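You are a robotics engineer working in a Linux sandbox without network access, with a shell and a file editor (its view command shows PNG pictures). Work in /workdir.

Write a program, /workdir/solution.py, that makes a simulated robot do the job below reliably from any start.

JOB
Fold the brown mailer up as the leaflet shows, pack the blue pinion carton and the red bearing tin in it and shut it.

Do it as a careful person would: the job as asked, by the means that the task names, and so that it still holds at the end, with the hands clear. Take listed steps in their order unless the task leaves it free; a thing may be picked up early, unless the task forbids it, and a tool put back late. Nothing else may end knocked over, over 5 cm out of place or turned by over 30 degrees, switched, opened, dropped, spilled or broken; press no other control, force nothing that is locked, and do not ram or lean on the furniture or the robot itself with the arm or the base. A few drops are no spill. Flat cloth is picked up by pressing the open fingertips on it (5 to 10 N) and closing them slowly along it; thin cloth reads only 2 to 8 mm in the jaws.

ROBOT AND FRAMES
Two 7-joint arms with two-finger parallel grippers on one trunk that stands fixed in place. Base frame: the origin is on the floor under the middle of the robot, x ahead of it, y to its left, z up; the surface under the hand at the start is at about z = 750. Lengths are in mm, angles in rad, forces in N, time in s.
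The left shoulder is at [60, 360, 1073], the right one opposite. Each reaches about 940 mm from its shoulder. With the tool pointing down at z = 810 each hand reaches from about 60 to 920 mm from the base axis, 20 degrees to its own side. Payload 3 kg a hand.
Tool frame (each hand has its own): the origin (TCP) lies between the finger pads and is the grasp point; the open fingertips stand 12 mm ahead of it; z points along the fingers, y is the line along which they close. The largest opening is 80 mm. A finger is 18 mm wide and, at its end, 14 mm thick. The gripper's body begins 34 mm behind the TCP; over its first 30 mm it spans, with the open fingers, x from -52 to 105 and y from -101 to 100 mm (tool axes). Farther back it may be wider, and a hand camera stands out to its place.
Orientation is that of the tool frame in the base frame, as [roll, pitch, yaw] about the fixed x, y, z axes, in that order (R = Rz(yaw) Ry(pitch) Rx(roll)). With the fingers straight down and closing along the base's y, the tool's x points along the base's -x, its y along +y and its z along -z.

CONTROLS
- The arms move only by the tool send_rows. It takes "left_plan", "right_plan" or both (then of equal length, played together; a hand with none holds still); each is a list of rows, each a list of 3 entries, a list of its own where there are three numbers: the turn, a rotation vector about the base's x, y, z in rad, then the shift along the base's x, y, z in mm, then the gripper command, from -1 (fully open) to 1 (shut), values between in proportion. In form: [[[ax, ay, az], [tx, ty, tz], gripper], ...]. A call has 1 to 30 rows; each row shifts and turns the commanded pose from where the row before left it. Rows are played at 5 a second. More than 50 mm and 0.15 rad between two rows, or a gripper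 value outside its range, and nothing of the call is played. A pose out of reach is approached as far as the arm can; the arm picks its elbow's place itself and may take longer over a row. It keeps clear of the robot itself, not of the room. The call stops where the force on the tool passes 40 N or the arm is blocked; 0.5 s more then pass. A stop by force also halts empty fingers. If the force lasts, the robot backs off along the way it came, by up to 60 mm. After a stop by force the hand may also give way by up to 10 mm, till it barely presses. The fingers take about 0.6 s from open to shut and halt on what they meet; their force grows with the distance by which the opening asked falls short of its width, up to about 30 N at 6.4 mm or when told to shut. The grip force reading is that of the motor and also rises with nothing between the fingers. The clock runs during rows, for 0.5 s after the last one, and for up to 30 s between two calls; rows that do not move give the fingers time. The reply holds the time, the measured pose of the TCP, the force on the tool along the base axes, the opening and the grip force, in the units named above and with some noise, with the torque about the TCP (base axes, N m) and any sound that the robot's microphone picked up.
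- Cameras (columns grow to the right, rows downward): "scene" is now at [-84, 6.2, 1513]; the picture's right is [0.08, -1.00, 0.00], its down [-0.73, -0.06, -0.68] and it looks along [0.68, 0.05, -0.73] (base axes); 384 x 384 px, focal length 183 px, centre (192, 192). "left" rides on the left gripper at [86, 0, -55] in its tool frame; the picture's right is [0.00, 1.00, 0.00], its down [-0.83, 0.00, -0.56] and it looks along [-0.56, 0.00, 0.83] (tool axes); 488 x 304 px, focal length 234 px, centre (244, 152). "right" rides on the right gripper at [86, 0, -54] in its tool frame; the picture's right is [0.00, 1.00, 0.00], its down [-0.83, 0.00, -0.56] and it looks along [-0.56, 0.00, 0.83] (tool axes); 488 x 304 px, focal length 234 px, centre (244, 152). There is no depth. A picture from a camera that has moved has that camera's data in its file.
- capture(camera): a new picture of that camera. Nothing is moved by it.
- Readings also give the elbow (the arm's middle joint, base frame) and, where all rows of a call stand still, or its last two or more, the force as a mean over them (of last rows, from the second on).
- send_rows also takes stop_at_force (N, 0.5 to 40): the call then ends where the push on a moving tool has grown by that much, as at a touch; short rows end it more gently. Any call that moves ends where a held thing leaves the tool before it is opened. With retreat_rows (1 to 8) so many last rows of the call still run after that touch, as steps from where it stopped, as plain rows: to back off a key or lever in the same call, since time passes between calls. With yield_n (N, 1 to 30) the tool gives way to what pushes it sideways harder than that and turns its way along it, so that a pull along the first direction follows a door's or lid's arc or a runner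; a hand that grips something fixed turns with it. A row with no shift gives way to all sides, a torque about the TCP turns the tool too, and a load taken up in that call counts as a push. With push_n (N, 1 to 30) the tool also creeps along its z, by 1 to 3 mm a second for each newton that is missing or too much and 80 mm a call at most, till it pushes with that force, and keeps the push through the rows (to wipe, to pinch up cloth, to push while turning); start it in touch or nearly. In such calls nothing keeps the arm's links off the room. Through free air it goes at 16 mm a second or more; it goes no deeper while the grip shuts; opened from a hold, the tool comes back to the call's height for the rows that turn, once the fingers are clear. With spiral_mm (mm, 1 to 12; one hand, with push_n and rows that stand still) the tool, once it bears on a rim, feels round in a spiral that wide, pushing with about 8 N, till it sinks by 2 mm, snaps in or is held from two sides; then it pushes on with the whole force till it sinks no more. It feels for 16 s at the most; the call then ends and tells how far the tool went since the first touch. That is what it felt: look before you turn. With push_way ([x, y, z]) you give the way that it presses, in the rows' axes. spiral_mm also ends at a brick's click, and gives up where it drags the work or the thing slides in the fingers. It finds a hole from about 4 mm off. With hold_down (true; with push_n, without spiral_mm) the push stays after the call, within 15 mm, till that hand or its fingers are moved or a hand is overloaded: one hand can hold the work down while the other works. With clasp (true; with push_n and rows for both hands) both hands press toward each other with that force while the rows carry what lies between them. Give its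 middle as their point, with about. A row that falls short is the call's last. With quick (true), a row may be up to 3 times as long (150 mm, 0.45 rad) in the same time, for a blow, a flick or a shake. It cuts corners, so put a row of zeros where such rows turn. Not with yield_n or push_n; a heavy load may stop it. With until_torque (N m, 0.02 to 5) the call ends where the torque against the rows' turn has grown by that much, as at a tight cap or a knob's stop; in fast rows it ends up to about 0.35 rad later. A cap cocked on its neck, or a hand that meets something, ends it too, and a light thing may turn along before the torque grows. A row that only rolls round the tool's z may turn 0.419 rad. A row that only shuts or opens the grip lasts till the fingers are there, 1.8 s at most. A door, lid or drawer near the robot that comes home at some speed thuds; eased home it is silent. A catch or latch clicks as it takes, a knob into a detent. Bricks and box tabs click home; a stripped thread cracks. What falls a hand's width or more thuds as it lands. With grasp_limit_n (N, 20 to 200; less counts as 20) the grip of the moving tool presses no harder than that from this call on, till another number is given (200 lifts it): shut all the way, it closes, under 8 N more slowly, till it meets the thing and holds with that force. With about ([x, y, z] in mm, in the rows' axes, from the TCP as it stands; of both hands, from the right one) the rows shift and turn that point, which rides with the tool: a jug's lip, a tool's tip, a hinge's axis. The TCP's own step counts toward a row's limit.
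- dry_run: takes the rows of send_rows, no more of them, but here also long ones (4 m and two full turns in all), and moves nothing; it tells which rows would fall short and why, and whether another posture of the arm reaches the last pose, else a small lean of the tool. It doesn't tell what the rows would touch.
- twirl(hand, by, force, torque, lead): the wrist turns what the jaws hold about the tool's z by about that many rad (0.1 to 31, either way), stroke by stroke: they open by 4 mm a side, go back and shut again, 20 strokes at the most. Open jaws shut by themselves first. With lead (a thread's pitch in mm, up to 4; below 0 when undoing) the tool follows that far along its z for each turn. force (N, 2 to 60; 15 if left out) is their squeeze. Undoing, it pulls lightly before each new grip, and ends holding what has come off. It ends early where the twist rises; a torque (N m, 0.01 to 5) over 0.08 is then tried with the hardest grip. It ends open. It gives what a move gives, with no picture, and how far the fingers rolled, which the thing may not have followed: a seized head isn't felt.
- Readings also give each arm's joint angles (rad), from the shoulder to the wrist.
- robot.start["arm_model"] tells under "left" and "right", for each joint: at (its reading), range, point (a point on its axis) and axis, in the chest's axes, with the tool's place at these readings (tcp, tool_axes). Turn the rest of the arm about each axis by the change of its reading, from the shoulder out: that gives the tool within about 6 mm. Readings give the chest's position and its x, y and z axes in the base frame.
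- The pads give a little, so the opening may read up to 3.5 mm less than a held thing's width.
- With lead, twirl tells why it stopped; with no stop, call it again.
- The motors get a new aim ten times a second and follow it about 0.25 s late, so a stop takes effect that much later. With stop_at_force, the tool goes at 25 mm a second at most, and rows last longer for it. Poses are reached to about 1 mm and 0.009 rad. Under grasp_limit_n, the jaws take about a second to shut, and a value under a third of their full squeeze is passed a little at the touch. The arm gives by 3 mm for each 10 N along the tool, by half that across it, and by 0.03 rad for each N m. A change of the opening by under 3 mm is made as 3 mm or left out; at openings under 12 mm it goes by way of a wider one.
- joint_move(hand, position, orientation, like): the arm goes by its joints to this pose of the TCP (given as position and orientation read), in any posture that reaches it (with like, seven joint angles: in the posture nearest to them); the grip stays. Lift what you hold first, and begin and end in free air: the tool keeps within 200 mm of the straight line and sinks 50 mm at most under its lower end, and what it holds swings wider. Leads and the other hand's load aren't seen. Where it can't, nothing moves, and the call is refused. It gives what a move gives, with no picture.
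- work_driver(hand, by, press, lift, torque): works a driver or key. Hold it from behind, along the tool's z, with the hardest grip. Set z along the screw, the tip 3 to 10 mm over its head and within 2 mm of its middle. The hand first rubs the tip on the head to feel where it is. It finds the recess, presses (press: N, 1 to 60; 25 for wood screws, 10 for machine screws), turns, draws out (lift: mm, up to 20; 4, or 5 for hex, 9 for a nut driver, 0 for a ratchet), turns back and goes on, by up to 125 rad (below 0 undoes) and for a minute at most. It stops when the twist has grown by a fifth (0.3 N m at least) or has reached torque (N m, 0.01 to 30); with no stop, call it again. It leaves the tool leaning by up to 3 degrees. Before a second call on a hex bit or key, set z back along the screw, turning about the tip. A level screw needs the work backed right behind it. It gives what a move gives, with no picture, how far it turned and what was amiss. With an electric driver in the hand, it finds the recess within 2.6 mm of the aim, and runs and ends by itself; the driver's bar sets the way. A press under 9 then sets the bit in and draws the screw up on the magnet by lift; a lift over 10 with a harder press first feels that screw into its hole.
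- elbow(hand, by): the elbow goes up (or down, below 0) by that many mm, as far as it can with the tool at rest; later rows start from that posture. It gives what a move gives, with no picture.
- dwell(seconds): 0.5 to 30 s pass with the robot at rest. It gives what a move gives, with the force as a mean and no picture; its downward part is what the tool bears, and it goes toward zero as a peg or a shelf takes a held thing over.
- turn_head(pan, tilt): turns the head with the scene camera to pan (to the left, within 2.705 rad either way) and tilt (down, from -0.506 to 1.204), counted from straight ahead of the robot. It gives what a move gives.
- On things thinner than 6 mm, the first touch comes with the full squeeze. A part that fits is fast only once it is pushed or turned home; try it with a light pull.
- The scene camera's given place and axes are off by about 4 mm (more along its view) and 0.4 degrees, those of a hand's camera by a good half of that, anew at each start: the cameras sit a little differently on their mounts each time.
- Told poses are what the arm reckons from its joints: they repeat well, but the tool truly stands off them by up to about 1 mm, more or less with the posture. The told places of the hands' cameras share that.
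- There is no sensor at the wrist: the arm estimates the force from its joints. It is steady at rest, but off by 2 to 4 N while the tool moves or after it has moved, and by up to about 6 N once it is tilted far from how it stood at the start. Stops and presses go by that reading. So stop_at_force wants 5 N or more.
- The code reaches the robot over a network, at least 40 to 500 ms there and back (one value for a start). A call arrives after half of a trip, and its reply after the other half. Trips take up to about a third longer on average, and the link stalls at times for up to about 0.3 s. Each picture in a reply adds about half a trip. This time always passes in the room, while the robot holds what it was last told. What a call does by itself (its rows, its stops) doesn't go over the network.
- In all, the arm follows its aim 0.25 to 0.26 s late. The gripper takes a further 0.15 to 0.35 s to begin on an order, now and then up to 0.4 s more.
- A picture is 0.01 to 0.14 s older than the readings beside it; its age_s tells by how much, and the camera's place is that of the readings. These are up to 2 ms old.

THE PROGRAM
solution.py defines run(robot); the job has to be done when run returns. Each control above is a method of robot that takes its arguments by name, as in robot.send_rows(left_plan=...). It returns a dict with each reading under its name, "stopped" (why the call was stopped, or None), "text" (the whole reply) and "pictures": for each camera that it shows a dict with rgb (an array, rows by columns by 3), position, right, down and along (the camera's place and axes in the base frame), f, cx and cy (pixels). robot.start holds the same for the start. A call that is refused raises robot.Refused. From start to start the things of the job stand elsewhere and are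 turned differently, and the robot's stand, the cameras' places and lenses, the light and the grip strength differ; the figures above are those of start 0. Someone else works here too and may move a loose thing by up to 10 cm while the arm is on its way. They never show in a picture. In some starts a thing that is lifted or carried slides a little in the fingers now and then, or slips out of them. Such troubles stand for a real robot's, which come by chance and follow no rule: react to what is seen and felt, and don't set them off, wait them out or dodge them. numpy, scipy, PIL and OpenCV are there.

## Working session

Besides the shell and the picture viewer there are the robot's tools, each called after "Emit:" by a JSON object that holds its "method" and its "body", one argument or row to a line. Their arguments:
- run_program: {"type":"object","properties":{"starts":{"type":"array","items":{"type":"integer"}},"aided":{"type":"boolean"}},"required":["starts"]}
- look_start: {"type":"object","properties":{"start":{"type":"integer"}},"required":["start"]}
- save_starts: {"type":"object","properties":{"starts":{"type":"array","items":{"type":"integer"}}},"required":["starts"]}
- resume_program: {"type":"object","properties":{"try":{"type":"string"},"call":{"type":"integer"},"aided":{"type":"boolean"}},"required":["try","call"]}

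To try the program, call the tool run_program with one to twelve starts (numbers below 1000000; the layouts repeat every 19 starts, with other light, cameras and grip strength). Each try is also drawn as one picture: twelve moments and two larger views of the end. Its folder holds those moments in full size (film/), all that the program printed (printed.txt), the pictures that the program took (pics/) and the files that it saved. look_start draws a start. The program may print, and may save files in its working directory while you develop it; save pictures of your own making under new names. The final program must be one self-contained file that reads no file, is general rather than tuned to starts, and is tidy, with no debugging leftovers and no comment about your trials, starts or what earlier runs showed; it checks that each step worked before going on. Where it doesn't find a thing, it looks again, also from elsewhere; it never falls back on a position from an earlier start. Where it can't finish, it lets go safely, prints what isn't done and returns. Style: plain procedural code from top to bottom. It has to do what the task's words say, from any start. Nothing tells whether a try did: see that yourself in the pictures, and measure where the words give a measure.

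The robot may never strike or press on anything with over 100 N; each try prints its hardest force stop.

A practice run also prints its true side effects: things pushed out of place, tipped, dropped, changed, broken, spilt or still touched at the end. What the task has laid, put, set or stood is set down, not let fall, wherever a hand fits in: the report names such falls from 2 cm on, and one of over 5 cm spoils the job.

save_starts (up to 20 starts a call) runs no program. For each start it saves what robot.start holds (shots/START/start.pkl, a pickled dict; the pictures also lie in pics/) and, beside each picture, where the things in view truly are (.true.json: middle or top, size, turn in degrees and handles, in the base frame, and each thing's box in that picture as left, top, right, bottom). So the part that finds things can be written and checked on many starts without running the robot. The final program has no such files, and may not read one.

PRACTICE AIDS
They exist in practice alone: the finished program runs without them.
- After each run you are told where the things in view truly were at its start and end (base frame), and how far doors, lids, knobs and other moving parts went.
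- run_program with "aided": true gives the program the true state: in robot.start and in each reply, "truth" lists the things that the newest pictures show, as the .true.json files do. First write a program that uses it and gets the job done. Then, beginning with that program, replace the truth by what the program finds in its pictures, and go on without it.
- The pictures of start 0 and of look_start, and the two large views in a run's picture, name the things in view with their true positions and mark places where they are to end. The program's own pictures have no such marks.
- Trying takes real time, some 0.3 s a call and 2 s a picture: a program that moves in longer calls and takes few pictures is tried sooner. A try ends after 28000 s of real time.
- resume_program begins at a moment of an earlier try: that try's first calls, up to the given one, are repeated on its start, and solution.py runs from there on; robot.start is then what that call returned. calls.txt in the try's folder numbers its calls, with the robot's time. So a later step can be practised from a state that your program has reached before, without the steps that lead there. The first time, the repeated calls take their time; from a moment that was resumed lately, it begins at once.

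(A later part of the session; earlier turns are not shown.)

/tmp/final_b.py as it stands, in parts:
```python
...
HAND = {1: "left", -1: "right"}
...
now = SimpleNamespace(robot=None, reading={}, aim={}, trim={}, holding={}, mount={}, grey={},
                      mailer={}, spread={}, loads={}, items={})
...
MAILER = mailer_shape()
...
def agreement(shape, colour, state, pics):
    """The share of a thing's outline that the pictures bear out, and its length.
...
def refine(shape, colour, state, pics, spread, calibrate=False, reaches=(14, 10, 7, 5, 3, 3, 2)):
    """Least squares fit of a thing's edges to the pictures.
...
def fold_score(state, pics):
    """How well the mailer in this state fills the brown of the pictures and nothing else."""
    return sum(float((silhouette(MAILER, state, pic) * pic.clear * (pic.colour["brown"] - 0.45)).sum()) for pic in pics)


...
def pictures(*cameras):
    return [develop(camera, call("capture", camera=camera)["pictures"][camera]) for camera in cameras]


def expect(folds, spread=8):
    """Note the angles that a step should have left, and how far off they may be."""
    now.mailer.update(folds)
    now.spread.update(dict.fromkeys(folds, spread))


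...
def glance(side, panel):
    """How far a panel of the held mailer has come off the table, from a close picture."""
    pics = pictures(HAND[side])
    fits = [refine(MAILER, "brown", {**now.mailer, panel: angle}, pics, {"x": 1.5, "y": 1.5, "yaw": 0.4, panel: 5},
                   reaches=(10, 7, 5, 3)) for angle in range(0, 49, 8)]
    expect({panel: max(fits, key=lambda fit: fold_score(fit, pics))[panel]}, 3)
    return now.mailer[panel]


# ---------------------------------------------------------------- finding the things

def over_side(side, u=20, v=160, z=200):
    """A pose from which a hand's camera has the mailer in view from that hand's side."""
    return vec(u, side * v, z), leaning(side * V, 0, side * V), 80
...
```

```bash
cd /workdir; wc -l solution.py; cat src/mk.sh; cat src/d_steps.py
```

```text
1668 solution.py
#!/bin/bash
# mk.sh [extra files]: the program, with optional practice hooks after it
cd /workdir; cat src/a_head.py src/b_move.py src/c_see.py src/d_steps.py "$@" > solution.py; python3 -m py_compile solution.py


# ---------------------------------------------------------------- finding the things

def over_side(side, u=20, v=160, z=200):
    """A pose from which a hand's camera has the mailer in view from that hand's side."""
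    return vec(u, side * v, z), leaning(side * V, 0, side * V), 80


def survey():
    """Find the flat blank, and learn from it how the cameras sit."""
    flat = {**dict.fromkeys(MAILER, 0), "x": 480, "y": 0, "yaw": 0}
    pics = [develop(camera, shot) for camera, shot in now.robot.start["pictures"].items()]
    now.mailer = search(MAILER, "brown", flat, pics, 240, 90)
    found = agreement(MAILER, "brown", now.mailer, pics)[0] > 0.6
    for _ in range(4):
        park(-1)
        if not found:
            park(1)
            now.mailer = search(MAILER, "brown", flat, pictures("scene", *HAND.values()), 240, 90)
        pics = []
        for side in HAND:
            for pose in ((vec(-60, 40 * side, 270), UPRIGHT, 80), over_side(side, 80, 140, 240),
                         over_side(side, 10, 120, 150)):
                travel(side, pose)
                wait(0.5)
                pics += pictures(HAND[side])
            park(side)
        now.mailer = refine(MAILER, "brown", now.mailer, pics, {"x": 10, "y": 10, "yaw": 5}, calibrate=True)
        found = min(agreement(MAILER, "brown", now.mailer, [pic])[0] for pic in pics) > 0.8
        if found:
            refine(MAILER, "brown", now.mailer, pictures("scene"), {}, calibrate=True, reaches=(5, 4, 3, 2))
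            return
    raise Stuck("the flat mailer was not found")


def locate(item, pics, around, distance, floor=0):
    """Where an item is, if the pictures show it within a distance of a place."""
    state = search(item.shape, item.colour, {"yaw": 0, **around, "z": floor + item.base}, pics, distance, item.swing)
    for pic in pics:
        contrast = stands_out(item.shape, item.colour, state, pic)
        if contrast > 0.62 or contrast > 0.35 and agreement(item.shape, item.colour, state, [pic])[0] > 0.6:
            return state
    return None


def half_table(side):
    return {"x": 600, "y": 210 * side}


def share_items():
    """Give each hand the item that lies on its half of the table."""
    pics = pictures("scene", *HAND.values())
    now.loads = max(({1: CARTON, -1: TIN}, {1: TIN, -1: CARTON}),
                    key=lambda loads: sum(bool(locate(loads[side], pics, half_table(side), 250)) for side in HAND))
    now.items = {}


def find_item(side, pics, around, distance, floor=0):
    """Whether this hand's item is to be seen within a distance of a place; if so, note where it is."""
    state = locate(now.loads[side], pics, around, distance, floor)
    if state:
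        now.items[side] = state
    return bool(state)


def item_spot(side):
    """Where an item is in the mailer's frame."""
    return to_mailer(frame(now.items[side])[1])[0] * (1, 1, 0)


def in_box(side):
    u, v, _ = item_spot(side)
    return abs(u) < 40 and abs(v) < 65


def find_packed(side):
    """Look straight down into the box: is the item in it?"""
    travel(side, over_side(side, 0, -16, 190))
    middle = {"x": now.mailer["x"], "y": now.mailer["y"]}
    return find_item(side, pictures(HAND[side]), middle, 56, floor=3) and in_box(side)


def seek_item(side):
    """Find an item on this hand's half of the table or in the box, from more and more places."""
    around = now.items.get(side, half_table(side))

    def seen_from(x, y):
        park(side, x, y)
        return find_item(side, pictures(HAND[side], HAND[-side], "scene"), around, 250)

    park(-side)
    if not (seen_from(470, 290) or find_packed(side) or seen_from(around["x"], around["y"] * side)
            or seen_from(650, 250) or seen_from(420, 150)):
        raise Stuck(f"the {now.loads[side].name} is not to be seen")


# ---------------------------------------------------------------- holding the mailer

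def below_tcp(R, gap):
    """How far the lowest corner of the fingertips is below the TCP."""
    return -(block((-8.8, 8.8), (-gap / 2 - 14, gap / 2 + 14), (12,)) @ R[2]).min()


def approach(side, pose, *ahead):
    """Travel to a pose by the mailer; again if the other hand's camera shows that it has been moved meanwhile."""
    for _ in range(4):
        travel(side, pose, *ahead)
        if look(-side) < 8:
            return
    raise Stuck("the mailer does not stay where it is")


def hold_floor(side, u, v, R, gap, slant):
    """Press the floor panel to the table with both fingertips. False if the mailer isn't there any more."""
    touch = vec(u, v, 3 + below_tcp(R, gap)), R, gap
    travel(side, shifted(touch, 110 * Z), touch)
    move(side, [shifted(touch, 25 * Z)])
    if look(-side) > 5:
        lift(side, 100)
        return False
    move(side, [shifted(touch, 3 * Z)], rest=2)
    trim(side)
    move(side, [shifted(touch, -1.5 * Z)], step=0.7)
    move(side, [shifted(touch, slant * U - 8 * Z)], step=2)
    now.holding[side] = now.aim[side]
    return True


def front_upright():
    """The front wall's angle when it is held: square once a side wall ties it, else a little open."""
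    return 89.5 if now.mailer["left outer wall"] > 80 else 87


def on_front(side):
    wall = front_upright()
    return vec(-51.5 - 52.5 * cos(wall), 55 * side, 54), turn(V, wall - 90) @ leaning(side * V, 35, side * V), 60


def take_front(side, *ahead):
    """Take the front wall between the fingers, from above and from this hand's side, and stand it up."""
    pose = on_front(side)
    away = 33 * cos(min(now.mailer["front"], 90))
    approach(side, shifted(pose, vec(-away, 15 * side, 90)), pose, *ahead)
    move(side, [shifted(pose, -away * U)], step=25)
    move(side, [opened(shifted(pose, -share * away * U), gap)
                for share, gap in zip((1, 0.75, 0.5, 0.25, 0), (45, 30, 20, 10, 0))], rest=4)
    expect({"front": front_upright()}, 2)


def hold_front(side):
    if side in now.holding:
        return
    take_front(side)
    move(side, [shifted(aimed(side), -4 * Z)], step=2)
    now.holding[side] = now.aim[side]


def let_front(side):
    rise = 4 if now.holding.pop(side, None) else 0
    move(side, [shifted(aimed(side), rise * Z)])
    grip(side, 40)
    move(side, [shifted(aimed(side), vec(0, 30 * side, 90))])
    if now.mailer["left outer wall"] < 80:
        expect({"front": 75}, 4)


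def release(side, height=100):
    """Lift a hand that presses."""
    now.holding.pop(side, None)
    move(side, [shifted(aimed(side), 12 * Z)], step=4)
    lift(side, height)


def slide(side, goal):
    """Pull the mailer by its front wall to a place on the table, square to the robot."""
    def course(hold):
        start, path = vec(now.mailer["x"], now.mailer["y"], now.mailer["yaw"]), []
        for x, y, yaw in between(start, vec(*goal, 0), 6):
            M, origin = frame({"x": x, "y": y, "yaw": yaw})
            path.append((*to_mailer(M @ hold[0] + origin, M @ hold[1]), 0))
        return path

    park(-side)
    look(-side)
    take_front(side, *course(on_front(side))[1::2])
    for _ in range(3):
        look(-side)
        if np.abs(vec(now.mailer["x"], now.mailer["y"], now.mailer["yaw"]) - (*goal, 0)).max() < 3:
            break
        move(side, course(aimed(side)), step=8, twist=2, rest=2)
        now.mailer.update(x=goal[0], y=goal[1], yaw=0)
    let_front(side)


def room_by_items(place):
    """The least room between the items and the blank at a place, with what the fingers need at its side walls."""
    offsets = {side: frame(now.items[side])[1][:2] - place for side in HAND}
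    return min(np.linalg.norm(np.maximum(np.abs(offsets[side] - (middle, 0)) - half, 0)) - now.loads[side].radius
               for side in HAND
               for middle, half in ((-30, (85, 215)), (-30, (35, 245)), (160, (110, 128))))


def work_place():
    """Where the blank is within easy reach of both hands and clear of the items."""
    ideal = vec(np.clip(now.mailer["x"], 468, 500), (now.items[1]["y"] + now.items[-1]["y"] - 67) / 2)
    places = block(ideal[0] + np.arange(-10, 21, 5), np.arange(-90, 51, 5), (0,))[:, :2]
    return min(places, key=lambda place: np.linalg.norm((place - ideal) * (1, 0.7)) - 3 * min(room_by_items(place), 10))


def bring_near():
    """Find both items, and pull the blank to where it can be worked between them."""
    share_items()
    for side in HAND:
        seek_item(side)
    slide(-1, work_place())


def item_in_the_way(side):
    """Whether this side's item has come to lie where the fingers have to reach the edge of the side wall."""
    x, y, _ = to_base(vec(-28, 240 * side, 0))[0]
    return (find_item(side, pictures(HAND[side]), {"x": x, "y": y}, 64)
            and room_by_items(vec(now.mailer["x"], now.mailer["y"])) < room_by_items(work_place()) - 10)


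# ---------------------------------------------------------------- folding the walls

def nail(hinge, out, s, z, lean=0):
    """Fingers nearly shut, with their tips' inner corner at s out from a hinge and at height z."""
    return put((-8.8, 0, 12), hinge + s * out + z * Z, leaning(out, lean, out), 12)


def on_face(radius, angle):
    """Distance from its hinge and height of a point on the underside of a raised panel."""
    return radius * cos(angle) + 1.5 * sin(angle), 1.5 + radius * sin(angle) - 1.5 * cos(angle)


def settle(side, pose):
    """Bring the free hand to a pose more exactly than the arm does by itself."""
    move(side, [pose], step=2)
    for _ in range(3):
        miss = to_mailer(measured(side)[0])[0] - pose[0]
        if abs(miss[2]) < 0.35 and np.linalg.norm(miss) < 1.2:
            break
        trim(side)
        move(side, [pose], step=3, rest=1)
    trim(side)


def pry(side, panel, length, finger, lean=0, top=55):
    """Raise a flat panel by pressing a fingertip against its cut edge and swinging that up.

    finger(s, z, lean) is the pose with the fingertip at s out from the hinge and at height z.
    """
    pose = finger(0, 0, 0)
    out = finger(1, 0, 0)[0] - pose[0]
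    level = below_tcp(*pose[1:]) - pose[0][2]
    move(side, [finger(length + 5, level + 30, 0), finger(length + 5, level + 14, 0)])
    lower = 0
    for _ in range(6):
        move(side, [finger(length + 5, level + 4, 0)], step=5, rest=1)
        if now.mailer[panel] > 16:
            return
        trim(side)
        idle = force(side) @ out
        move(side, [finger(length + 5, level - 2.5, 0)], step=1.2, retries=0)
        felt = to_mailer(measured(side)[0])[0][2] - finger(length + 5, level, 0)[0][2]
        table = level + np.clip(felt, -1.5, 1.2) - lower
        settle(side, finger(length + 5, table + 1.1, 0))
        bite = length - 2.5
        move(side, [finger(length + 0.5, table + 1.1, 0), finger(bite, table + 0.5, 0)], step=2.5, retries=1)
        for _ in range(2):
            push = force(side) @ out - idle
            if push < 4.5:
                bite -= min(3, (6 - push) / 2)
                move(side, [finger(bite, table + 0.5, 0)], step=2.5, retries=0)
        if force(side) @ out - idle < 3:
            lower += 0.5
        move(side, [finger(bite, table - 2.5, 0)], step=1, retries=0)
        move(side, [finger((bite - a / 16) * cos(a), table + (bite - a / 16) * sin(a), lean * a / top)
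                    for a in (0, 2, 6, 11, 17, 24, 31, 39, 47, top)], step=10, retries=1)
        move(side, [finger(length * 0.71, length * 0.71 + 2, lean), finger(length * 0.87 + 4, length / 2 + 4, lean / 2),
                    finger(length + 6, length / 2, 0)], step=12, rest=1)
        raised = glance(side, panel)
        move(side, [finger(length + 5, level + 9, 0)], step=15)
        if raised > 16:
            return
    raise Stuck(f"the {panel} would not come up off the table")


def fold_front():
    """Raise the front wall and bend it over so that it stays up. The hand that is nearer does it."""
    side = -1 if now.mailer["yaw"] > 0 else 1
    hinge = vec(-51.5, 30 * side, 0)
    push = [nail(hinge, -U, *on_face(48, a), 20) for a in np.linspace(35, 133, 8)]
    above = opened(nail(hinge, -U, 70, 110), 80)
    for _ in range(4):
        travel(side, shifted(above, 50 * side * V))
        look(side)
        if hold_floor(-side, 33, -15 * side, leaning(U, 20, U), 80, -2):
            break
    else:
        raise Stuck("the mailer does not stay where it is")
    travel(side, above, nail(hinge, -U, 65, 0), *push[::3], push[-1], push[3], above)
    look(side)
    pry(side, "front", 60.5, lambda s, z, lean: nail(hinge, -U, s, z, lean), lean=15)
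    move(side, [nail(hinge, -U, 56, 8, 5), nail(hinge, -U, 50, 16, 12)] + push, step=12)
    wait(4)
    move(side, push[:2:-1] + [nail(hinge, -U, 35, 55, 20), nail(hinge, -U, 45, 130, 5)], step=20)
    park(side)
    release(-side)
    park(-side)
    expect({"front": 74})
    look(1, -1, unsure={"front": (0, 110)})
    if now.mailer["front"] < 55:
        raise Stuck("the front wall does not stay up")


def on_flat_tuck(back, lid, tuck, gap=0):
    """The tuck between the fingers from its free edge; the angles are the panels' directions."""
    point = vec(51.5, 40, 1.5) + 61 * way(back) + 99.6 * way(lid) + 27 * way(tuck)
    return point, axes(-way(tuck), V), gap


def on_wing(back, lid, gap=0):
    """The flat left wing between the fingers; the angles are the panels' directions."""
    point = vec(51.5, 103, 1.5) + 61 * way(back) + 58 * way(lid)
    return point, axes(-cos(35) * way(lid) - sin(35) * V, V), gap


def lift_lid():
    """Fold the tuck up, and lift lid and back wall off the table by it."""
    R = leaning(U, 3, V)

    def pad(s, z, _lean=0, v=-10):
        return put((0, 40, 12), vec(212.1 + s, v, z), R, 80)

    keys = [(0, 0, 82), (3, 15, 85), (40, 56, 85), (70, 85, 75)]
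    travel(1, pad(50, 110), pad(60, 0), *[on_flat_tuck(*q) for q in keys], backed(on_wing(40, 48), 110))
    look(1)
    pry(1, "tuck", 55.4, pad)
    move(1, [pad(s, z, v=20) for s, z in [(60, 8), (52, 8), (46, 16)]
             + [on_face(44, a) for a in np.linspace(38, 102, 6)]], step=12)
    wait(1.5)
    move(1, [pad(36, 34, v=20), on_flat_tuck(0, 0, 82, 80)], step=12)
    grip(1, 64, 48, 36, 24, 16, 12, 8, 4, 0)
    move(1, [on_flat_tuck(*q) for a, b in zip(keys, keys[1:]) for q in between(a, b, 5)], step=20)
    wait(3)
    move(1, [on_flat_tuck(*q) for q in between(keys[-1], (42, 48, 72), 6)], step=20)
    grip(1, 40)
    move(1, [opened(backed(aimed(1), 50), 80), backed(on_wing(40, 48, 80), 110)])
    expect({"back": 36, "lid": 1, "tuck": 21})
    travel(1, over_side(1, 130, 180, 210))
    look(1, unsure={"back": (0, 70)})
    if now.mailer["back"] < 22:
        raise Stuck("the lid did not come up with its tuck")


def fold_back():
    """Bend the back wall over by a wing of the lid, so that it stays up."""
    for _ in range(4):
        travel(1, (vec(200, 40, 190), leaning(U, 2.4, V), 80))
< truncated lines 367-568 >
...rest=1)
    move(side, [rolling(90, a) for a in (210, 222, 236, 250)], step=3, rest=1)
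    if before_seating:
        before_seating()
    move(side, [rolling(90, 262)], step=3, rest=1)
    heard = move(side, [seating(21, 15)], step=2, twist=1.7, rest=3) + grip(side, 12) + grip(side, 9)
    for z in (13, 10, 8, 6, 4, 2, 12, 2):
        if "click" not in heard:
            heard += move(side, [seating(z, 9)], step=1.5, rest=1, retries=0)
    move(side, [seating(19, 9)], step=2, rest=1)
    grip(side, 20)
    heard += move(side, [seating(8.5, 20)], step=1.5, rest=3, retries=0)
    move(side, [seating(19, 20)], step=2, rest=1)
    grip(side, 36)
    move(side, [seating(100, 36, 0)])
    expect({f"{hand} {part}": 90 for part in ("front ear", "back ear", "outer wall", "wall top", "inner wall")}, 0.5)
    if "click" not in heard and not stands:
        raise Stuck(f"the {hand} inner wall's tab did not click into its slot")


def fold_left_side():
    raise_side(1)
    let_front(-1)
    travel(-1, over_side(-1))
    look(-1, 1)
    hold_ears(-1)
    roll_side(1)
    release(-1)
    expect({"front": 88.5, "back": 88.5}, 1.5)
    travel(-1, over_side(-1))
    look(-1)


def fold_right_side():
    raise_side(-1)
    roll_side(-1, lambda: let_front(1))
    expect({"front": 89, "back": 89}, 0.5)
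    for side in HAND:
        travel(side, over_side(side))
    look(1, -1)


# ---------------------------------------------------------------- packing

def picking(side):
    """The pose that takes an item by its upper half; the carton across its width."""
    if now.loads[side] is CARTON:
        R = turn(Z, (now.items[side]["yaw"] - now.mailer["yaw"] + 90) % 180 - 90) @ leaning(-side * V, 5, -U)
    else:
        R = leaning(side * V, 0, side * V)
    return item_spot(side) + 20.5 * Z, R, now.loads[side].width + 16


def make_room(side):
    """Slide the box away from an item until the hand that takes it is clear of walls and wings."""
    p, R, _ = picking(side)

    def room(shift):
        return room_for_hand([to_base(p + across(side, shift, rise), R) for rise in range(0, 150, 25)], 70)

    shift = next((shift for shift in range(0, 200, 10) if room(shift) > 8), 200)
    if shift:
        slide(side, vec(now.mailer["x"], now.mailer["y"] - side * (shift + 10)))


def pick_up(side):
    """Come down on an item, looking again on the way, and take it. False if it isn't in the fingers."""
    travel(side, shifted(picking(side), 130 * Z), picking(side), (vec(0, 200 * side, 100), UPRIGHT, 0), dropping(side))
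    for height, leeway in ((28, 12), (0, 5)):
        spot = item_spot(side)
        seen = find_item(side, pictures(HAND[side]), now.items[side], 24)
        if not seen or np.linalg.norm(item_spot(side) - spot) > leeway:
            return False
        move(side, [shifted(picking(side), height * Z)], step=10 + height / 2, rest=2, retries=0)
    grip(side, 0)
    return abs(opening(side) - now.loads[side].width + 1) < 4


def dropping(side):
    """As low in this side's half of the box as the hand can go."""
    return vec(4, 28 * side, 40.5), leaning(-side * V, 5, -U), 0


def off_centre(side):
    """How far towards the lid the item sits off the middle of the fingers that hold it beside the box."""
    shape, colour = now.loads[side].shape, now.loads[side].colour
    pic, = pictures(HAND[side])
    p, R = measured(side)
    fits = []
    for shift in range(-16, 17, 8):
        x, y, z = p + R @ vec(shift, 0, 20.5 - now.loads[side].base)
        guess = {"x": x, "y": y, "z": z - TABLE, "yaw": now.mailer["yaw"]}
        fits.append(refine(shape, colour, guess, [pic], {"x": 5, "y": 2, "z": 4}))
    best = max(fits, key=lambda fit: stands_out(shape, colour, fit, pic))
    return -(frame(best)[1] - p) @ R[:, 0] if stands_out(shape, colour, best, pic) > 0.5 else 0


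def lost(side):
    """Whether the item is no longer between the fingers."""
    gone = opening(side) < now.loads[side].width - 8
    if gone:
        print(f"Trouble: the {now.loads[side].name} slipped out of the fingers and fell.")
    return gone


def set_down(side):
    """Carry the held item into the box and let go of it there. False if it is lost or cannot get down."""
    start, drop, gap = aimed(side), dropping(side), now.loads[side].width + 4
    course = [shifted(start, 30 * Z), shifted(start, 85 * Z), (vec(0, start[0][1], 105), UPRIGHT, 0),
              shifted(drop, across(side, 120, 62))]
    for poses in (course[:1], course[1:2], course[2:]):
        move(side, poses, step=20, rest=1)
        if lost(side):
            return False
    drop = shifted(drop, -off_centre(side) * U)
    move(side, [shifted(drop, 62 * Z), drop], step=20, rest=3, retries=0)
    height = aimed(side)[0][2]
    if lost(side):
        lift(side, 130 - height)
        return False
    if height > drop[0][2] + 10:
        move(side, [shifted(aimed(side), (105 - height) * Z), *course[::-1], start], step=20, rest=2)
        return False
    move(side, [opened(shifted(aimed(side), -1.5 * side * V), gap)], rest=3)
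    move(side, [shifted(aimed(side), across(side, -2.5, 30)), (vec(3, 28 * side, 130), UPRIGHT, gap)], step=20)
    return True


def pack(item):
    """Pick an item off the table and set it down in its hand's half of the box."""
    side = 1 if now.loads[1] is item else -1
    for _ in range(6):
        seek_item(side)
        look(1, -1)
        if in_box(side):
            return
        make_room(side)
        if pick_up(side) and set_down(side) and find_packed(side):
            return
        grip(side, 80)
        lift(side, max(0, 150 - aimed(side)[0][2]))
    raise Stuck(f"the {item.name} could not be put into the box")


# ---------------------------------------------------------------- closing
# From here on, lid is the lid's direction (90 upright, 180 shut) and tuck its fold against the lid.

LID_HINGE = vec(52.3, 0, 62.5)


def lid_angles():
    return now.mailer["back"] + now.mailer["lid"], now.mailer["tuck"]


def on_tuck(side, lid, tuck, gap=0):
    """The tuck between the fingers from its side."""
    point = LID_HINGE + 55 * side * V + 99.6 * way(lid) + 34 * way(lid + tuck)
    return point, axes(-cos(60) * way(lid + tuck) - sin(60) * side * V, way(lid + tuck)), gap


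def take_tuck(side, *keys):
    """Take the tuck where the first pair of angles (lid, tuck) has it, and swing it through the others."""
    travel(side, backed(on_tuck(side, *keys[0], 50), 80), *[on_tuck(side, *key) for key in keys],
           backed(on_tuck(side, *keys[-1]), 90))
    move(side, [on_tuck(side, *keys[0], 50)], step=20)
    grip(side, 35, 20, 10, 0)
    for a, b in zip(keys, keys[1:]):
        move(side, [on_tuck(side, *q) for q in between(a, b, 6)], step=10, rest=1)


def hold_lid(side):
    """Press down along the upright lid, which holds both it and the box."""
    move(side, [shifted(aimed(side), -5.5 * Z)], step=1.5, rest=2)
    now.holding[side] = now.aim[side]


def let_tuck(side):
    if now.holding.pop(side, None):
        move(side, [shifted(aimed(side), 5 * Z)], step=2)
    grip(side, 50)
    move(side, [backed(aimed(side), 90)])


def fold_wing(side):
    """Push a wing of the upright lid round, well past square."""
    out, name = side * V, HAND[side] + " wing"
    R = axes(-cos(22) * out - sin(22) * Z, Z)

    def push(angle, off=0):
        radius, thickness = (44, 14) if angle <= 90 else (30, 0)
        inward = radius * sin(angle) - (1.5 + off) * cos(angle)
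        gap = 55 if angle < 115 else 2 * (inward - 5.8)
        point = LID_HINGE + 62 * Z + (72 + radius * cos(angle) + (1.5 + off) * sin(angle)) * out
        return put((8.8, 0, 12), point + (gap / 2 + thickness - inward) * U, R, gap)

    travel(side, shifted(push(0, 12), across(side, 70, 40)), push(90), push(157),
           shifted(push(90), across(side, 70, 60)))
    expect({"lid": now.mailer["lid"], "tuck": now.mailer["tuck"]})
    look(side)
    move(side, [shifted(push(0, 12), 40 * out), push(0, 12)], step=25, rest=1)
    move(side, [push(a) for a in range(0, 91, 15)], step=10)
    move(side, [push(105), push(120)], step=6, rest=2)
    for angle in (135, 147, 157):
        move(side, [push(angle)], step=3, rest=2)
    wait(2)
    move(side, [push(a) for a in (147, 135, 120, 105)] + [push(90, 15)], step=6)
    move(side, [shifted(push(90, 15), across(side, 70, 60))], step=15, rest=1)
    expect({name: 91, "lid": now.mailer["lid"], "tuck": now.mailer["tuck"]})
    look(side, unsure={name: (0, 120)})
    if now.mailer[name] < 75:
        raise Stuck(f"the {name} does not stay folded")


def see_open_lid():
    expect({"lid": -9, "tuck": 48})
    for side in HAND:
        travel(side, over_side(side, 20, 190, 260))
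    look(1, -1, unsure={"lid": (-50, 50)})


def fold_lid_flaps():
    """Crease the tuck, stand the lid up by it and fold both wings; the hands take turns at the tuck."""
    park(-1)
    travel(1, over_side(1))
    look(1)
    hold_front(-1)
    look(1)
    lid, tuck = lid_angles()
    take_tuck(1, (lid, tuck), (lid, 100), (60, 55), (94, 42))
    hold_lid(1)
    let_front(-1)
    move(-1, [shifted(aimed(-1), across(-1, 90, 40))])
    expect({"front": 89, "back": 90.5}, 0.5)
    expect({"lid": 1, "tuck": 44})
    fold_wing(-1)
    take_tuck(-1, lid_angles())
    hold_lid(-1)
    let_tuck(1)
    fold_wing(1)
    let_tuck(-1)
    see_open_lid()


def hold_box():
    """Press the box to the table by the outer edge of its left wall, where the lid and its wing pass clear."""
    corner = put((-2, 0, 12), vec(0, 84.7, 62.5), leaning(V, 38, V), 0)
    travel(1, shifted(corner, vec(0, 40, 60)), corner)
    move(1, [shifted(corner, vec(0, 15, 20)), shifted(corner, 4 * Z)], rest=3)
    idle = force(1)[2]
    move(1, [shifted(corner, -5 * Z)], step=2, rest=1)
    missing = np.clip(21 + idle - force(1)[2], 0, 15)
    move(1, [shifted(aimed(1), -0.3 * missing * Z)], step=1.5, rest=1)
    now.holding[1] = now.aim[1]


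def reopen_lid():
    """Bend a half shut lid back by its tuck: the tuck can only be steered in against the spring of an upright lid."""
    lid, tuck = lid_angles()
    hold_box()
    take_tuck(-1, (lid, tuck), (90, tuck), (43, tuck), (80, tuck))
    let_tuck(-1)
    release(1)
    see_open_lid()


def shut_lid():
    """Bring the lid down with the fingers astride the fold of its tuck, steer the tuck in, and press the lid home."""
    R, jaw, span = leaning(-U, 15, -V), way(15), 48.4

    def at_tuck(lid, tuck, off=0):
        radius, thickness = (42, 14) if lid + tuck <= 195 else (28, 0)
        point = LID_HINGE - 15 * V + 99.6 * way(lid) + radius * way(lid + tuck) + (1.5 + off) * way(lid + tuck - 90)
        return put((0, 0, 12), point + (span / 2 + thickness) * jaw, R, span)

    def at_lid(lid, gap=80):
        point = LID_HINGE - 15 * V + 52.7 * way(lid) + 1.5 * way(lid - 90)
        return put((0, 0, 12), point - gap / 2 * jaw, R, gap)

    lid, tuck = lid_angles()
    tucked = lid > 150 and tuck > 76
    if lid > 96 and not tucked:
        reopen_lid()
    hold_box()
    if not tucked:
        start = lid_angles()
        travel(-1, shifted(at_tuck(*start, off=10), 50 * Z), at_tuck(138, 112), at_lid(184))
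        move(-1, [at_tuck(*start, off=10)], step=20)
        keys = [start, (112, 82), (138, 112), (152, 112), (159, 109)]
        for a, b, count, step in zip(keys, keys[1:], (5, 6, 3, 2), (8, 8, 5, 5)):
            move(-1, [at_tuck(*q) for q in between(a, b, count)], step=step, rest=1, retries=2)
        move(-1, [at_lid(159, gap) for gap in np.linspace(span, 80, 12)], rest=3)
    else:
        travel(-1, shifted(at_lid(159), 60 * Z), at_lid(184))
    move(-1, [at_lid(lid) for lid in (166, 173, 178, 181, 184)], step=2, rest=2)
    lift(-1, 80)
    release(1)
    expect({"lid": 91, "tuck": 88}, 4)
    for side in HAND:
        travel(side, over_side(side))
    look(1, -1, unsure={"lid": (0, 92), "tuck": (40, 100)})
    lid, tuck = lid_angles()
    if lid < 170 or tuck < 76:
        raise Stuck("the lid does not stay shut with its tuck inside")


# ---------------------------------------------------------------- the job

def let_go():
    """Open both hands where they are and take them up."""
    now.holding.clear()
    for side in HAND:
        move(side, [opened(aimed(side), min(80, opening(side) + 30))], rest=4, retries=1)
    for side in HAND:
        move(side, [backed(aimed(side), 40)], step=10, retries=0)
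        move(side, [shifted(aimed(side), max(0, 220 - aimed(side)[0][2]) * Z)], retries=0)


def wake(robot):
    now.robot = robot
    now.reading = dict(robot.start)
    now.mount = {camera: np.zeros(7) for camera in ("scene", *HAND.values())}
    now.aim = {side: (*measured(side), min(80, opening(side))) for side in HAND}
    now.trim = {side: np.zeros(3) for side in HAND}


def take_stock(unsure, attempt):
    """After a mishap: let go, draw both hands back, each time to another place, and see how things stand."""
    let_go()
    for side in HAND:
        park(side, now.mailer["x"] + (0, 70, -40)[attempt - 1], 290 - 25 * attempt)
    look(1, -1, unsure=unsure)


def side_folds(hand):
    return {hand + " outer wall": (0, 90), hand + " wall top": (0, 90), hand + " inner wall": (0, 130),
            "front": (60, 90), "back": (50, 90)}


def ear_folds(hand):
    return {"front": (60, 90), hand + " front ear": (0, 110), hand + " back ear": (0, 110)}


LID_FOLDS = {"lid": (-60, 92), "tuck": (0, 100), "left wing": (0, 100), "right wing": (0, 100)}

# Each step with the folds that it may leave anywhere within a range if it goes wrong.
STEPS = [("finding the mailer", survey, {}),
         ("raising the front wall", fold_front, {"front": (0, 110)}),
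         ("bringing the blank within reach", bring_near, {"front": (50, 110)}),
         ("raising the back wall", fold_back, {"back": (0, 100), "lid": (-60, 20), "tuck": (0, 80)}),
         ("turning the right ears in", fold_right_ears, ear_folds("right")),
         ("turning the left ears in", lambda: fold_ears(1), ear_folds("left")),
         ("rolling the left side wall", fold_left_side, side_folds("left")),
         ("rolling the right side wall", fold_right_side, side_folds("right")),
         ("packing the pinion carton", lambda: pack(CARTON), {}),
         ("packing the bearing tin", lambda: pack(TIN), {}),
         ("folding the lid's flaps", fold_lid_flaps, LID_FOLDS),
         ("shutting the lid", shut_lid, LID_FOLDS)]


def run(robot):
    wake(robot)
    for index, (_, step, unsure) in enumerate(STEPS):
        for attempt in range(4):
            try:
                if attempt:
                    take_stock(unsure, attempt)
                step()
                break
            except (Stuck, robot.Refused) as reason:
                print(f"Trouble: {reason}.")
        else:
            print("Not done: " + ", ".join(name for name, _, _ in STEPS[index:]) + ".")
            let_go()
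            return
    print("The mailer is folded, packed and shut.")
```

```bash
cd /workdir; cp -r src /tmp/src_059; python3 - <<'E'
p='src/c_see.py'
s=open(p).read()
old='''    pics = pictures(HAND[side])
    fits = [refine(MAILER, "brown", {**now.mailer, panel: angle}, pics, {"x": 1.5, "y": 1.5, "yaw": 0.4, panel: 5},
                   reaches=(10, 7, 5, 3)) for angle in range(0, 49, 8)]
    expect({panel: max(fits, key=lambda fit: fold_score(fit, pics))[panel]}, 3)
'''
new='''    pics = pictures(HAND[side])

    def score(fit):
        """A shadow can be as brown as the card, so edges that the picture lacks count against a fit."""
        share, length = agreement(MAILER, "brown", fit, pics)
        return fold_score(fit, pics) - 40 * (length - share * max(length, 20))

    fits = [refine(MAILER, "brown", {**now.mailer, panel: angle}, pics, {"x": 1.5, "y": 1.5, "yaw": 0.4, panel: 5},
                   reaches=(10, 7, 5, 3)) for angle in range(0, 49, 8)]
    expect({panel: max(fits, key=score)[panel]}, 3)
'''
assert old in s
open(p,'w').write(s.replace(old,new))
E
src/mk.sh; diff solution.py /tmp/final_b.py; cp solution.py /tmp/final_c.py; cat dev/g1.py; sed -n 360,572p src/d_steps.py
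```

```text
727,732d726
< 
<     def score(fit):
<         """A shadow can be as brown as the card, so edges that the picture lacks count against a fit."""
<         share, length = agreement(MAILER, "brown", fit, pics)
<         return fold_score(fit, pics) - 40 * (length - share * max(length, 20))
< 
735c729
<     expect({panel: max(fits, key=score)[panel]}, 3)
---
>     expect({panel: max(fits, key=lambda fit: fold_score(fit, pics))[panel]}, 3)
import sys,json; sys.path[:0]=['/workdir/dev']
from vl import *
from PIL import Image
def shot(run,s,name):
    f='runs/%03d_start%d/pics/%s'%(run,s,name); j=json.load(open(f+'.json')); j['rgb']=np.array(Image.open(f+'.png').convert('RGB')); return j
def dev(run,s,name,gap):
    cam=name.split('_')[1]; sh=shot(run,s,name)
    A=np.array([sh['right'],sh['down'],sh['along']]).T; B=np.array([[0,1,0],[-.829,0,-.559],[-.559,0,.829]]).T
    R=A@B.T; p=np.array(sh['position'])-R@vec(86,0,-54)
    now.reading={h+k:v for h in HAND.values() for k,v in(('_position',[0,0,0]),('_orientation',[0,0,0]),('_finger_gap',12))}
    now.reading.update({cam+'_position':p,cam+'_orientation':Rotation.from_matrix(R).as_euler('xyz'),cam+'_finger_gap':gap})
    return develop(cam,sh)
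def setup(s,first,x,y):
    now.mount={c:np.zeros(7) for c in('left','right','scene')}; now.grey={}; now.spread={}
    now.mailer={**dict.fromkeys(MAILER,0),'x':x,'y':y,'yaw':0,'front':89,'back':89,'lid':-47,'tuck':21,**{h+' '+e:89 for h in('left','right') for e in('front ear','back ear')},'left outer wall':90,'left wall top':90,'left inner wall':90}
    p=dev(59,s,first,80); now.mailer=refine(MAILER,'brown',now.mailer,[p],{'x':5,'y':5,'yaw':3}); return p
if __name__=='__main__':
  ims=[]
  for s,first,x,y,gl in((1027,'316_right',501,14,['328_right','425_right','449_right']),(1028,'353_right',505,-52,['366_right','428_right'])):
    p=setup(s,first,x,y); print(s,now.mailer['x'],now.mailer['y'],now.mailer['yaw'],now.grey)
    for g in gl[:2]:
        pic=dev(59,s,g,12); panel='right inner wall'
        fits=[refine(MAILER,'brown',{**now.mailer,panel:a},[pic],{'x':1.5,'y':1.5,'yaw':.4,panel:5},reaches=(10,7,5,3)) for a in range(0,49,8)]
        print(g,now.grey,[(round(f[panel]),round(fold_score(f,[pic])),round(agreement(MAILER,'brown',f,[pic])[0],2)) for f in fits])
        ims+=[draw(pic,MAILER,[fits[0],fits[4]],1),np.uint8(np.dstack([pic.colour['brown']*255]*3)),np.uint8(np.dstack([np.clip((pic.light-3)*100,0,255)]*3))]
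  sheet(ims,3,'/workdir/m2.png')
    """Bend the back wall over by a wing of the lid, so that it stays up."""
    for _ in range(4):
        travel(1, (vec(200, 40, 190), leaning(U, 2.4, V), 80))
        look(1)
        if hold_floor(-1, -30, -35, leaning(-U, 7, -U), 64, 1):
            break
    else:
        raise Stuck("the mailer does not stay where it is")
    if now.mailer["back"] < 22:
        lift_lid()
    start = now.mailer["back"] + 3, lid_angles()[0] + 6
    travel(1, backed(on_wing(*start, 80), 110), on_wing(*start), on_wing(135, 48), backed(on_wing(78, 38), 60))
    move(1, [backed(on_wing(*start, 80), 55), on_wing(*start, 80)], step=15)
    grip(1, 60, 40, 25, 15, 8, 0)
    move(1, [on_wing(*q) for q in between(start, (135, 48), 14)], step=10)
    wait(4)
    move(1, [on_wing(*q) for q in between((135, 48), (78, 38), 7)], step=12)
    grip(1, 60)
    move(1, [backed(aimed(1), 60)])
    release(-1)
    park(-1)
    travel(1, over_side(1))
    expect({"back": 70, "lid": -41, "tuck": 21})
    look(1, unsure={"back": (30, 100), "lid": (-70, 10)})
    if now.mailer["back"] < 52:
        raise Stuck("the back wall does not stay up")


def fold_ear(side, end):
    """Push the front (end -1) or back (end 1) ear round with shut fingers, well past square."""
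    wall = "back" if end > 0 else "front"
    R = leaning(side * V, 0 if end > 0 else 15, -U)
    rest = max(now.mailer[wall], 50) if end > 0 else 87

    def push(angle, radius, z=34, yields=0):
        hinge = 51.5 + (z - 1.5) * cos(rest + yields) / sin(rest + yields)
        inward = radius * sin(angle) - 1.5 * cos(angle) + (9 if angle > 90 else -9)
        outward = 94 + radius * cos(angle) + 1.5 * sin(angle)
        return put((0, 0, 12), vec(end * (hinge - inward), side * outward, z), R, 0)

    arc = [(10, 34), (30, 35), (50, 37), (70, 40), (90, 42), (110, 31), (125, 36), (140, 40), (153, 41.5)]
    if end > 0:
        arc = [(*a, z, yields) for a, z, yields in zip(arc, (34, 36, 39, 41, 41, 39, 35, 31, 27),
                                                       (0, 3, 4, 4, 3, 2, 1, 0, -2))]
    path = [push(*a) for a in arc]
    u = end * (66.5 + 58 * cos(rest) / sin(rest))
    travel(side, (vec(u, 165 * side, 150), R, 0), *path[::4])
    move(side, [(vec(u, 165 * side, 48), R, 0), (vec(u, 130 * side, 48), R, 0)], step=25)
    move(side, path, step=12)
    wait(3)
    move(side, path[-2:3:-1] + [shifted(path[4], 14 * side * V), shifted(path[4], vec(0, 20 * side, 75))], step=16)
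    expect({f"{HAND[side]} {wall} ear": 89})


def fold_ears(side):
    """Turn both ears of a side in, while the other hand holds the front wall."""
    ears = [f"{HAND[side]} {wall} ear" for wall in ("front", "back")]
    travel(side, over_side(side))
    hold_front(-side)
    look(side)
    for end, ear in zip((-1, 1), ears):
        if now.mailer[ear] < 65:
            fold_ear(side, end)
    expect({"back": 61, "lid": -47}, 6)
    travel(side, over_side(side))
    look(side, unsure=dict.fromkeys(ears, (0, 120)))
    if min(now.mailer[ear] for ear in ears) < 65:
        raise Stuck(f"the {HAND[side]} ears do not stay in")


def fold_right_ears():
    fold_ears(-1)
    let_front(1)


def across(side, v, z):
    return vec(0, side * v, z)


def side_chain(side, outer, top, inner, radius):
    """A point in the inner wall at a radius from its hinge; the angles are the panels' directions."""
    return across(side, 83.2, 1.5) + sum(length * way(angle, side * V)
                                         for length, angle in ((61, outer), (6.9, top), (radius, inner)))


def crease_inner(side):
    """Raise the inner wall and bend it back flat on the outer one, so that it stays up.

    The fingers stay upright: a push with no lift in it leaves the outer wall on the table.
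    """
    wall, out = HAND[side] + " inner wall", side * V
    hinge = vec(-28, 147.6 * side, 0)

    def push(angle):
        overlap = np.interp(angle, (20, 90), (11, 15))
        radius, below = (60, overlap) if angle <= 90 else (45, 0)
        point = side_chain(side, 0, max(0, angle - 133), angle, radius) + 1.5 * way(angle - 90, out)
        return nail(-28 * U, out, abs(point[1]), point[2] - below, np.interp(angle, (90, 133, 179), (0, 12, 3)))

    back = [push(160), push(135), push(110), push(85), nail(hinge, out, 36, 60), nail(hinge, out, 40, 140)]
    ahead = nail(hinge, out, 68, 0), push(50), push(133), push(179), *back
    travel(side, over_side(side, -28, 215, 110), *ahead)
    look(side)
    if item_in_the_way(side):
        let_front(-side)
        slide(-side, work_place())
        hold_front(-side)
        travel(side, over_side(side, -28, 215, 110), *ahead)
        look(side)
    pry(side, wall, 63.5, lambda s, z, lean: nail(hinge, out, s, z, lean), lean=10, top=62)
    start = now.mailer[wall] - 2
    path = [push(angle) for angle in (*np.linspace(start, 90, 7), 104, 118, 133)]
    if "stopped" in move(side, [shifted(path[0], 6 * out)] + path, step=10, retries=0):
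        move(side, [nail(hinge, out, 85, 25), nail(hinge, out, 85, 100)], step=15)
        raise Stuck(f"the {wall} jammed against the fingers")
    move(side, [push(angle) for angle in (145, 157, 168, 179)], step=8, retries=1)
    wait(3)
    move(side, back, step=20, rest=1)
    expect({HAND[side] + " wall top": 12, wall: 87})
    look(side, unsure={wall: (0, 130)})
    if now.mailer[wall] < 50:
        raise Stuck(f"the {wall} does not stay up")


def raise_side(side):
    """Stand the outer wall up by the inner one, while the other hand holds the front wall."""
    hand = HAND[side]

    def held(outer, inner, gap=0):
        return side_chain(side, outer, outer + (inner - outer) / 4, inner, 45), axes(-way(inner, side * V), -U), gap

    hold_front(-side)
    if now.mailer[hand + " outer wall"] > 35:
        return
    if now.mailer[hand + " inner wall"] < 50:
        crease_inner(side)
    travel(side, backed(held(0, 88, 80), 90), held(0, 88), held(92, 106), backed(held(58, 100), 60))
    move(side, [held(0, 88, 80)], step=25)
    grip(side, 60, 40, 25, 15, 8, 0)
    move(side, [held(*q) for q in between((0, 88), (92, 106), 14)], step=10)
    wait(4)
    move(side, [held(*q) for q in between((92, 106), (58, 100), 6)], step=12)
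    grip(side, 60)
    move(side, [backed(aimed(side), 60)])
    expect({hand + " outer wall": 50, hand + " wall top": 10, hand + " inner wall": 32})
    travel(side, over_side(side))
    look(side, unsure={hand + " outer wall": (0, 90)})
    if now.mailer[hand + " outer wall"] < 35:
        raise Stuck(f"the {hand} outer wall does not stay up")


def hold_ears(side):
    """Press on the top edges of this side's ears, which stands the front and back walls upright."""
    front, back = now.mailer["front"], now.mailer["back"]
    R = leaning(side * V, 14, side * V)

    def contact(wall):
        return 51.5 + 63.2 * cos(wall + 22.3), 1.5 + 63.2 * sin(wall + 22.3)

    def astride(wall, depth, tilt=0):
        reach, z = contact(wall)
        spin = turn(V, np.degrees(np.arctan2(tilt, 2 * reach)))
        return put((0, 0, 12), across(side, 80.5, z + tilt / 2 - depth), spin @ R, 2 * reach - 14)

    def on_back(wall, depth):
        (u, z), (u0, z0) = contact(wall), contact(front)
        return shifted(astride(front, depth, 5), vec(u - u0, 0, z - z0))

    travel(side, on_back(back, -80), astride(89, 6))
    move(side, [on_back(back, -5)], rest=2)
    trim(side)
    move(side, [on_back(back, 2.5)], step=2, rest=1)
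    move(side, [on_back(wall, 2.5) for wall in np.linspace(back, front, 4)], step=3, rest=1)
    move(side, [astride(front, 3.5)], twist=1.1, rest=1)
    for wall in between(front, 89, 4):
        move(side, [astride(wall, 3.5)], rest=1)
    move(side, [astride(89, 6)], step=1, rest=1)
    now.holding[side] = now.aim[side]
    expect({"front": 88, "back": 89}, 4)


def roll_side(side, before_seating=None):
    """Roll the inner wall over the ears between the two fingers, and press its tab into the slot."""
    hand, out = HAND[side], side * V

    def rolling(outer, inner):
        point = side_chain(side, outer, outer + min(65, 0.45 * (inner - outer)), inner, 38) + 1.5 * way(inner - 90, out)
        v, z = abs(point[1]), point[2]
        if inner < 138:
            return put((0, 27.5 * side, 12), across(side, v + 32, z - 45), leaning(out, 55, -U), 55)
        rise, run = z - min(50, z), 85.7 - v
        gap = np.hypot(rise, run)
        return put((0, gap / 2 * side, 12), across(side, 85.7, min(50, z)),
                   leaning(out, np.degrees(np.arctan2(rise, run)), -U), gap)

    def seating(z, gap, tilt=6):
        return put((0, 0, -34), across(side, 78.2, z + 46), leaning(out, -tilt, -U), gap)

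    stands = now.mailer[hand + " outer wall"] > 80
    start = rolling(52, 95)
    travel(side, shifted(start, across(side, 40, 90)), start, *[rolling(90, a) for a in range(138, 263, 31)],
           seating(100, 0))
    move(side, [shifted(start, across(side, 40, 3))], step=25)
    move(side, [rolling(*q) for q in ((52, 95), (60, 105), (70, 115), (80, 126), (90, 138))], step=8, rest=1)
    move(side, [rolling(90, a) for a in (150, 162, 174, 186, 198)], step=5, twist=5.7, rest=1)
    move(side, [rolling(90, a) for a in (210, 222, 236, 250)], step=3, rest=1)
    if before_seating:
        before_seating()
    move(side, [rolling(90, 262)], step=3, rest=1)
    heard = move(side, [seating(21, 15)], step=2, twist=1.7, rest=3) + grip(side, 12) + grip(side, 9)
    for z in (13, 10, 8, 6, 4, 2, 12, 2):
        if "click" not in heard:
            heard += move(side, [seating(z, 9)], step=1.5, rest=1, retries=0)
```

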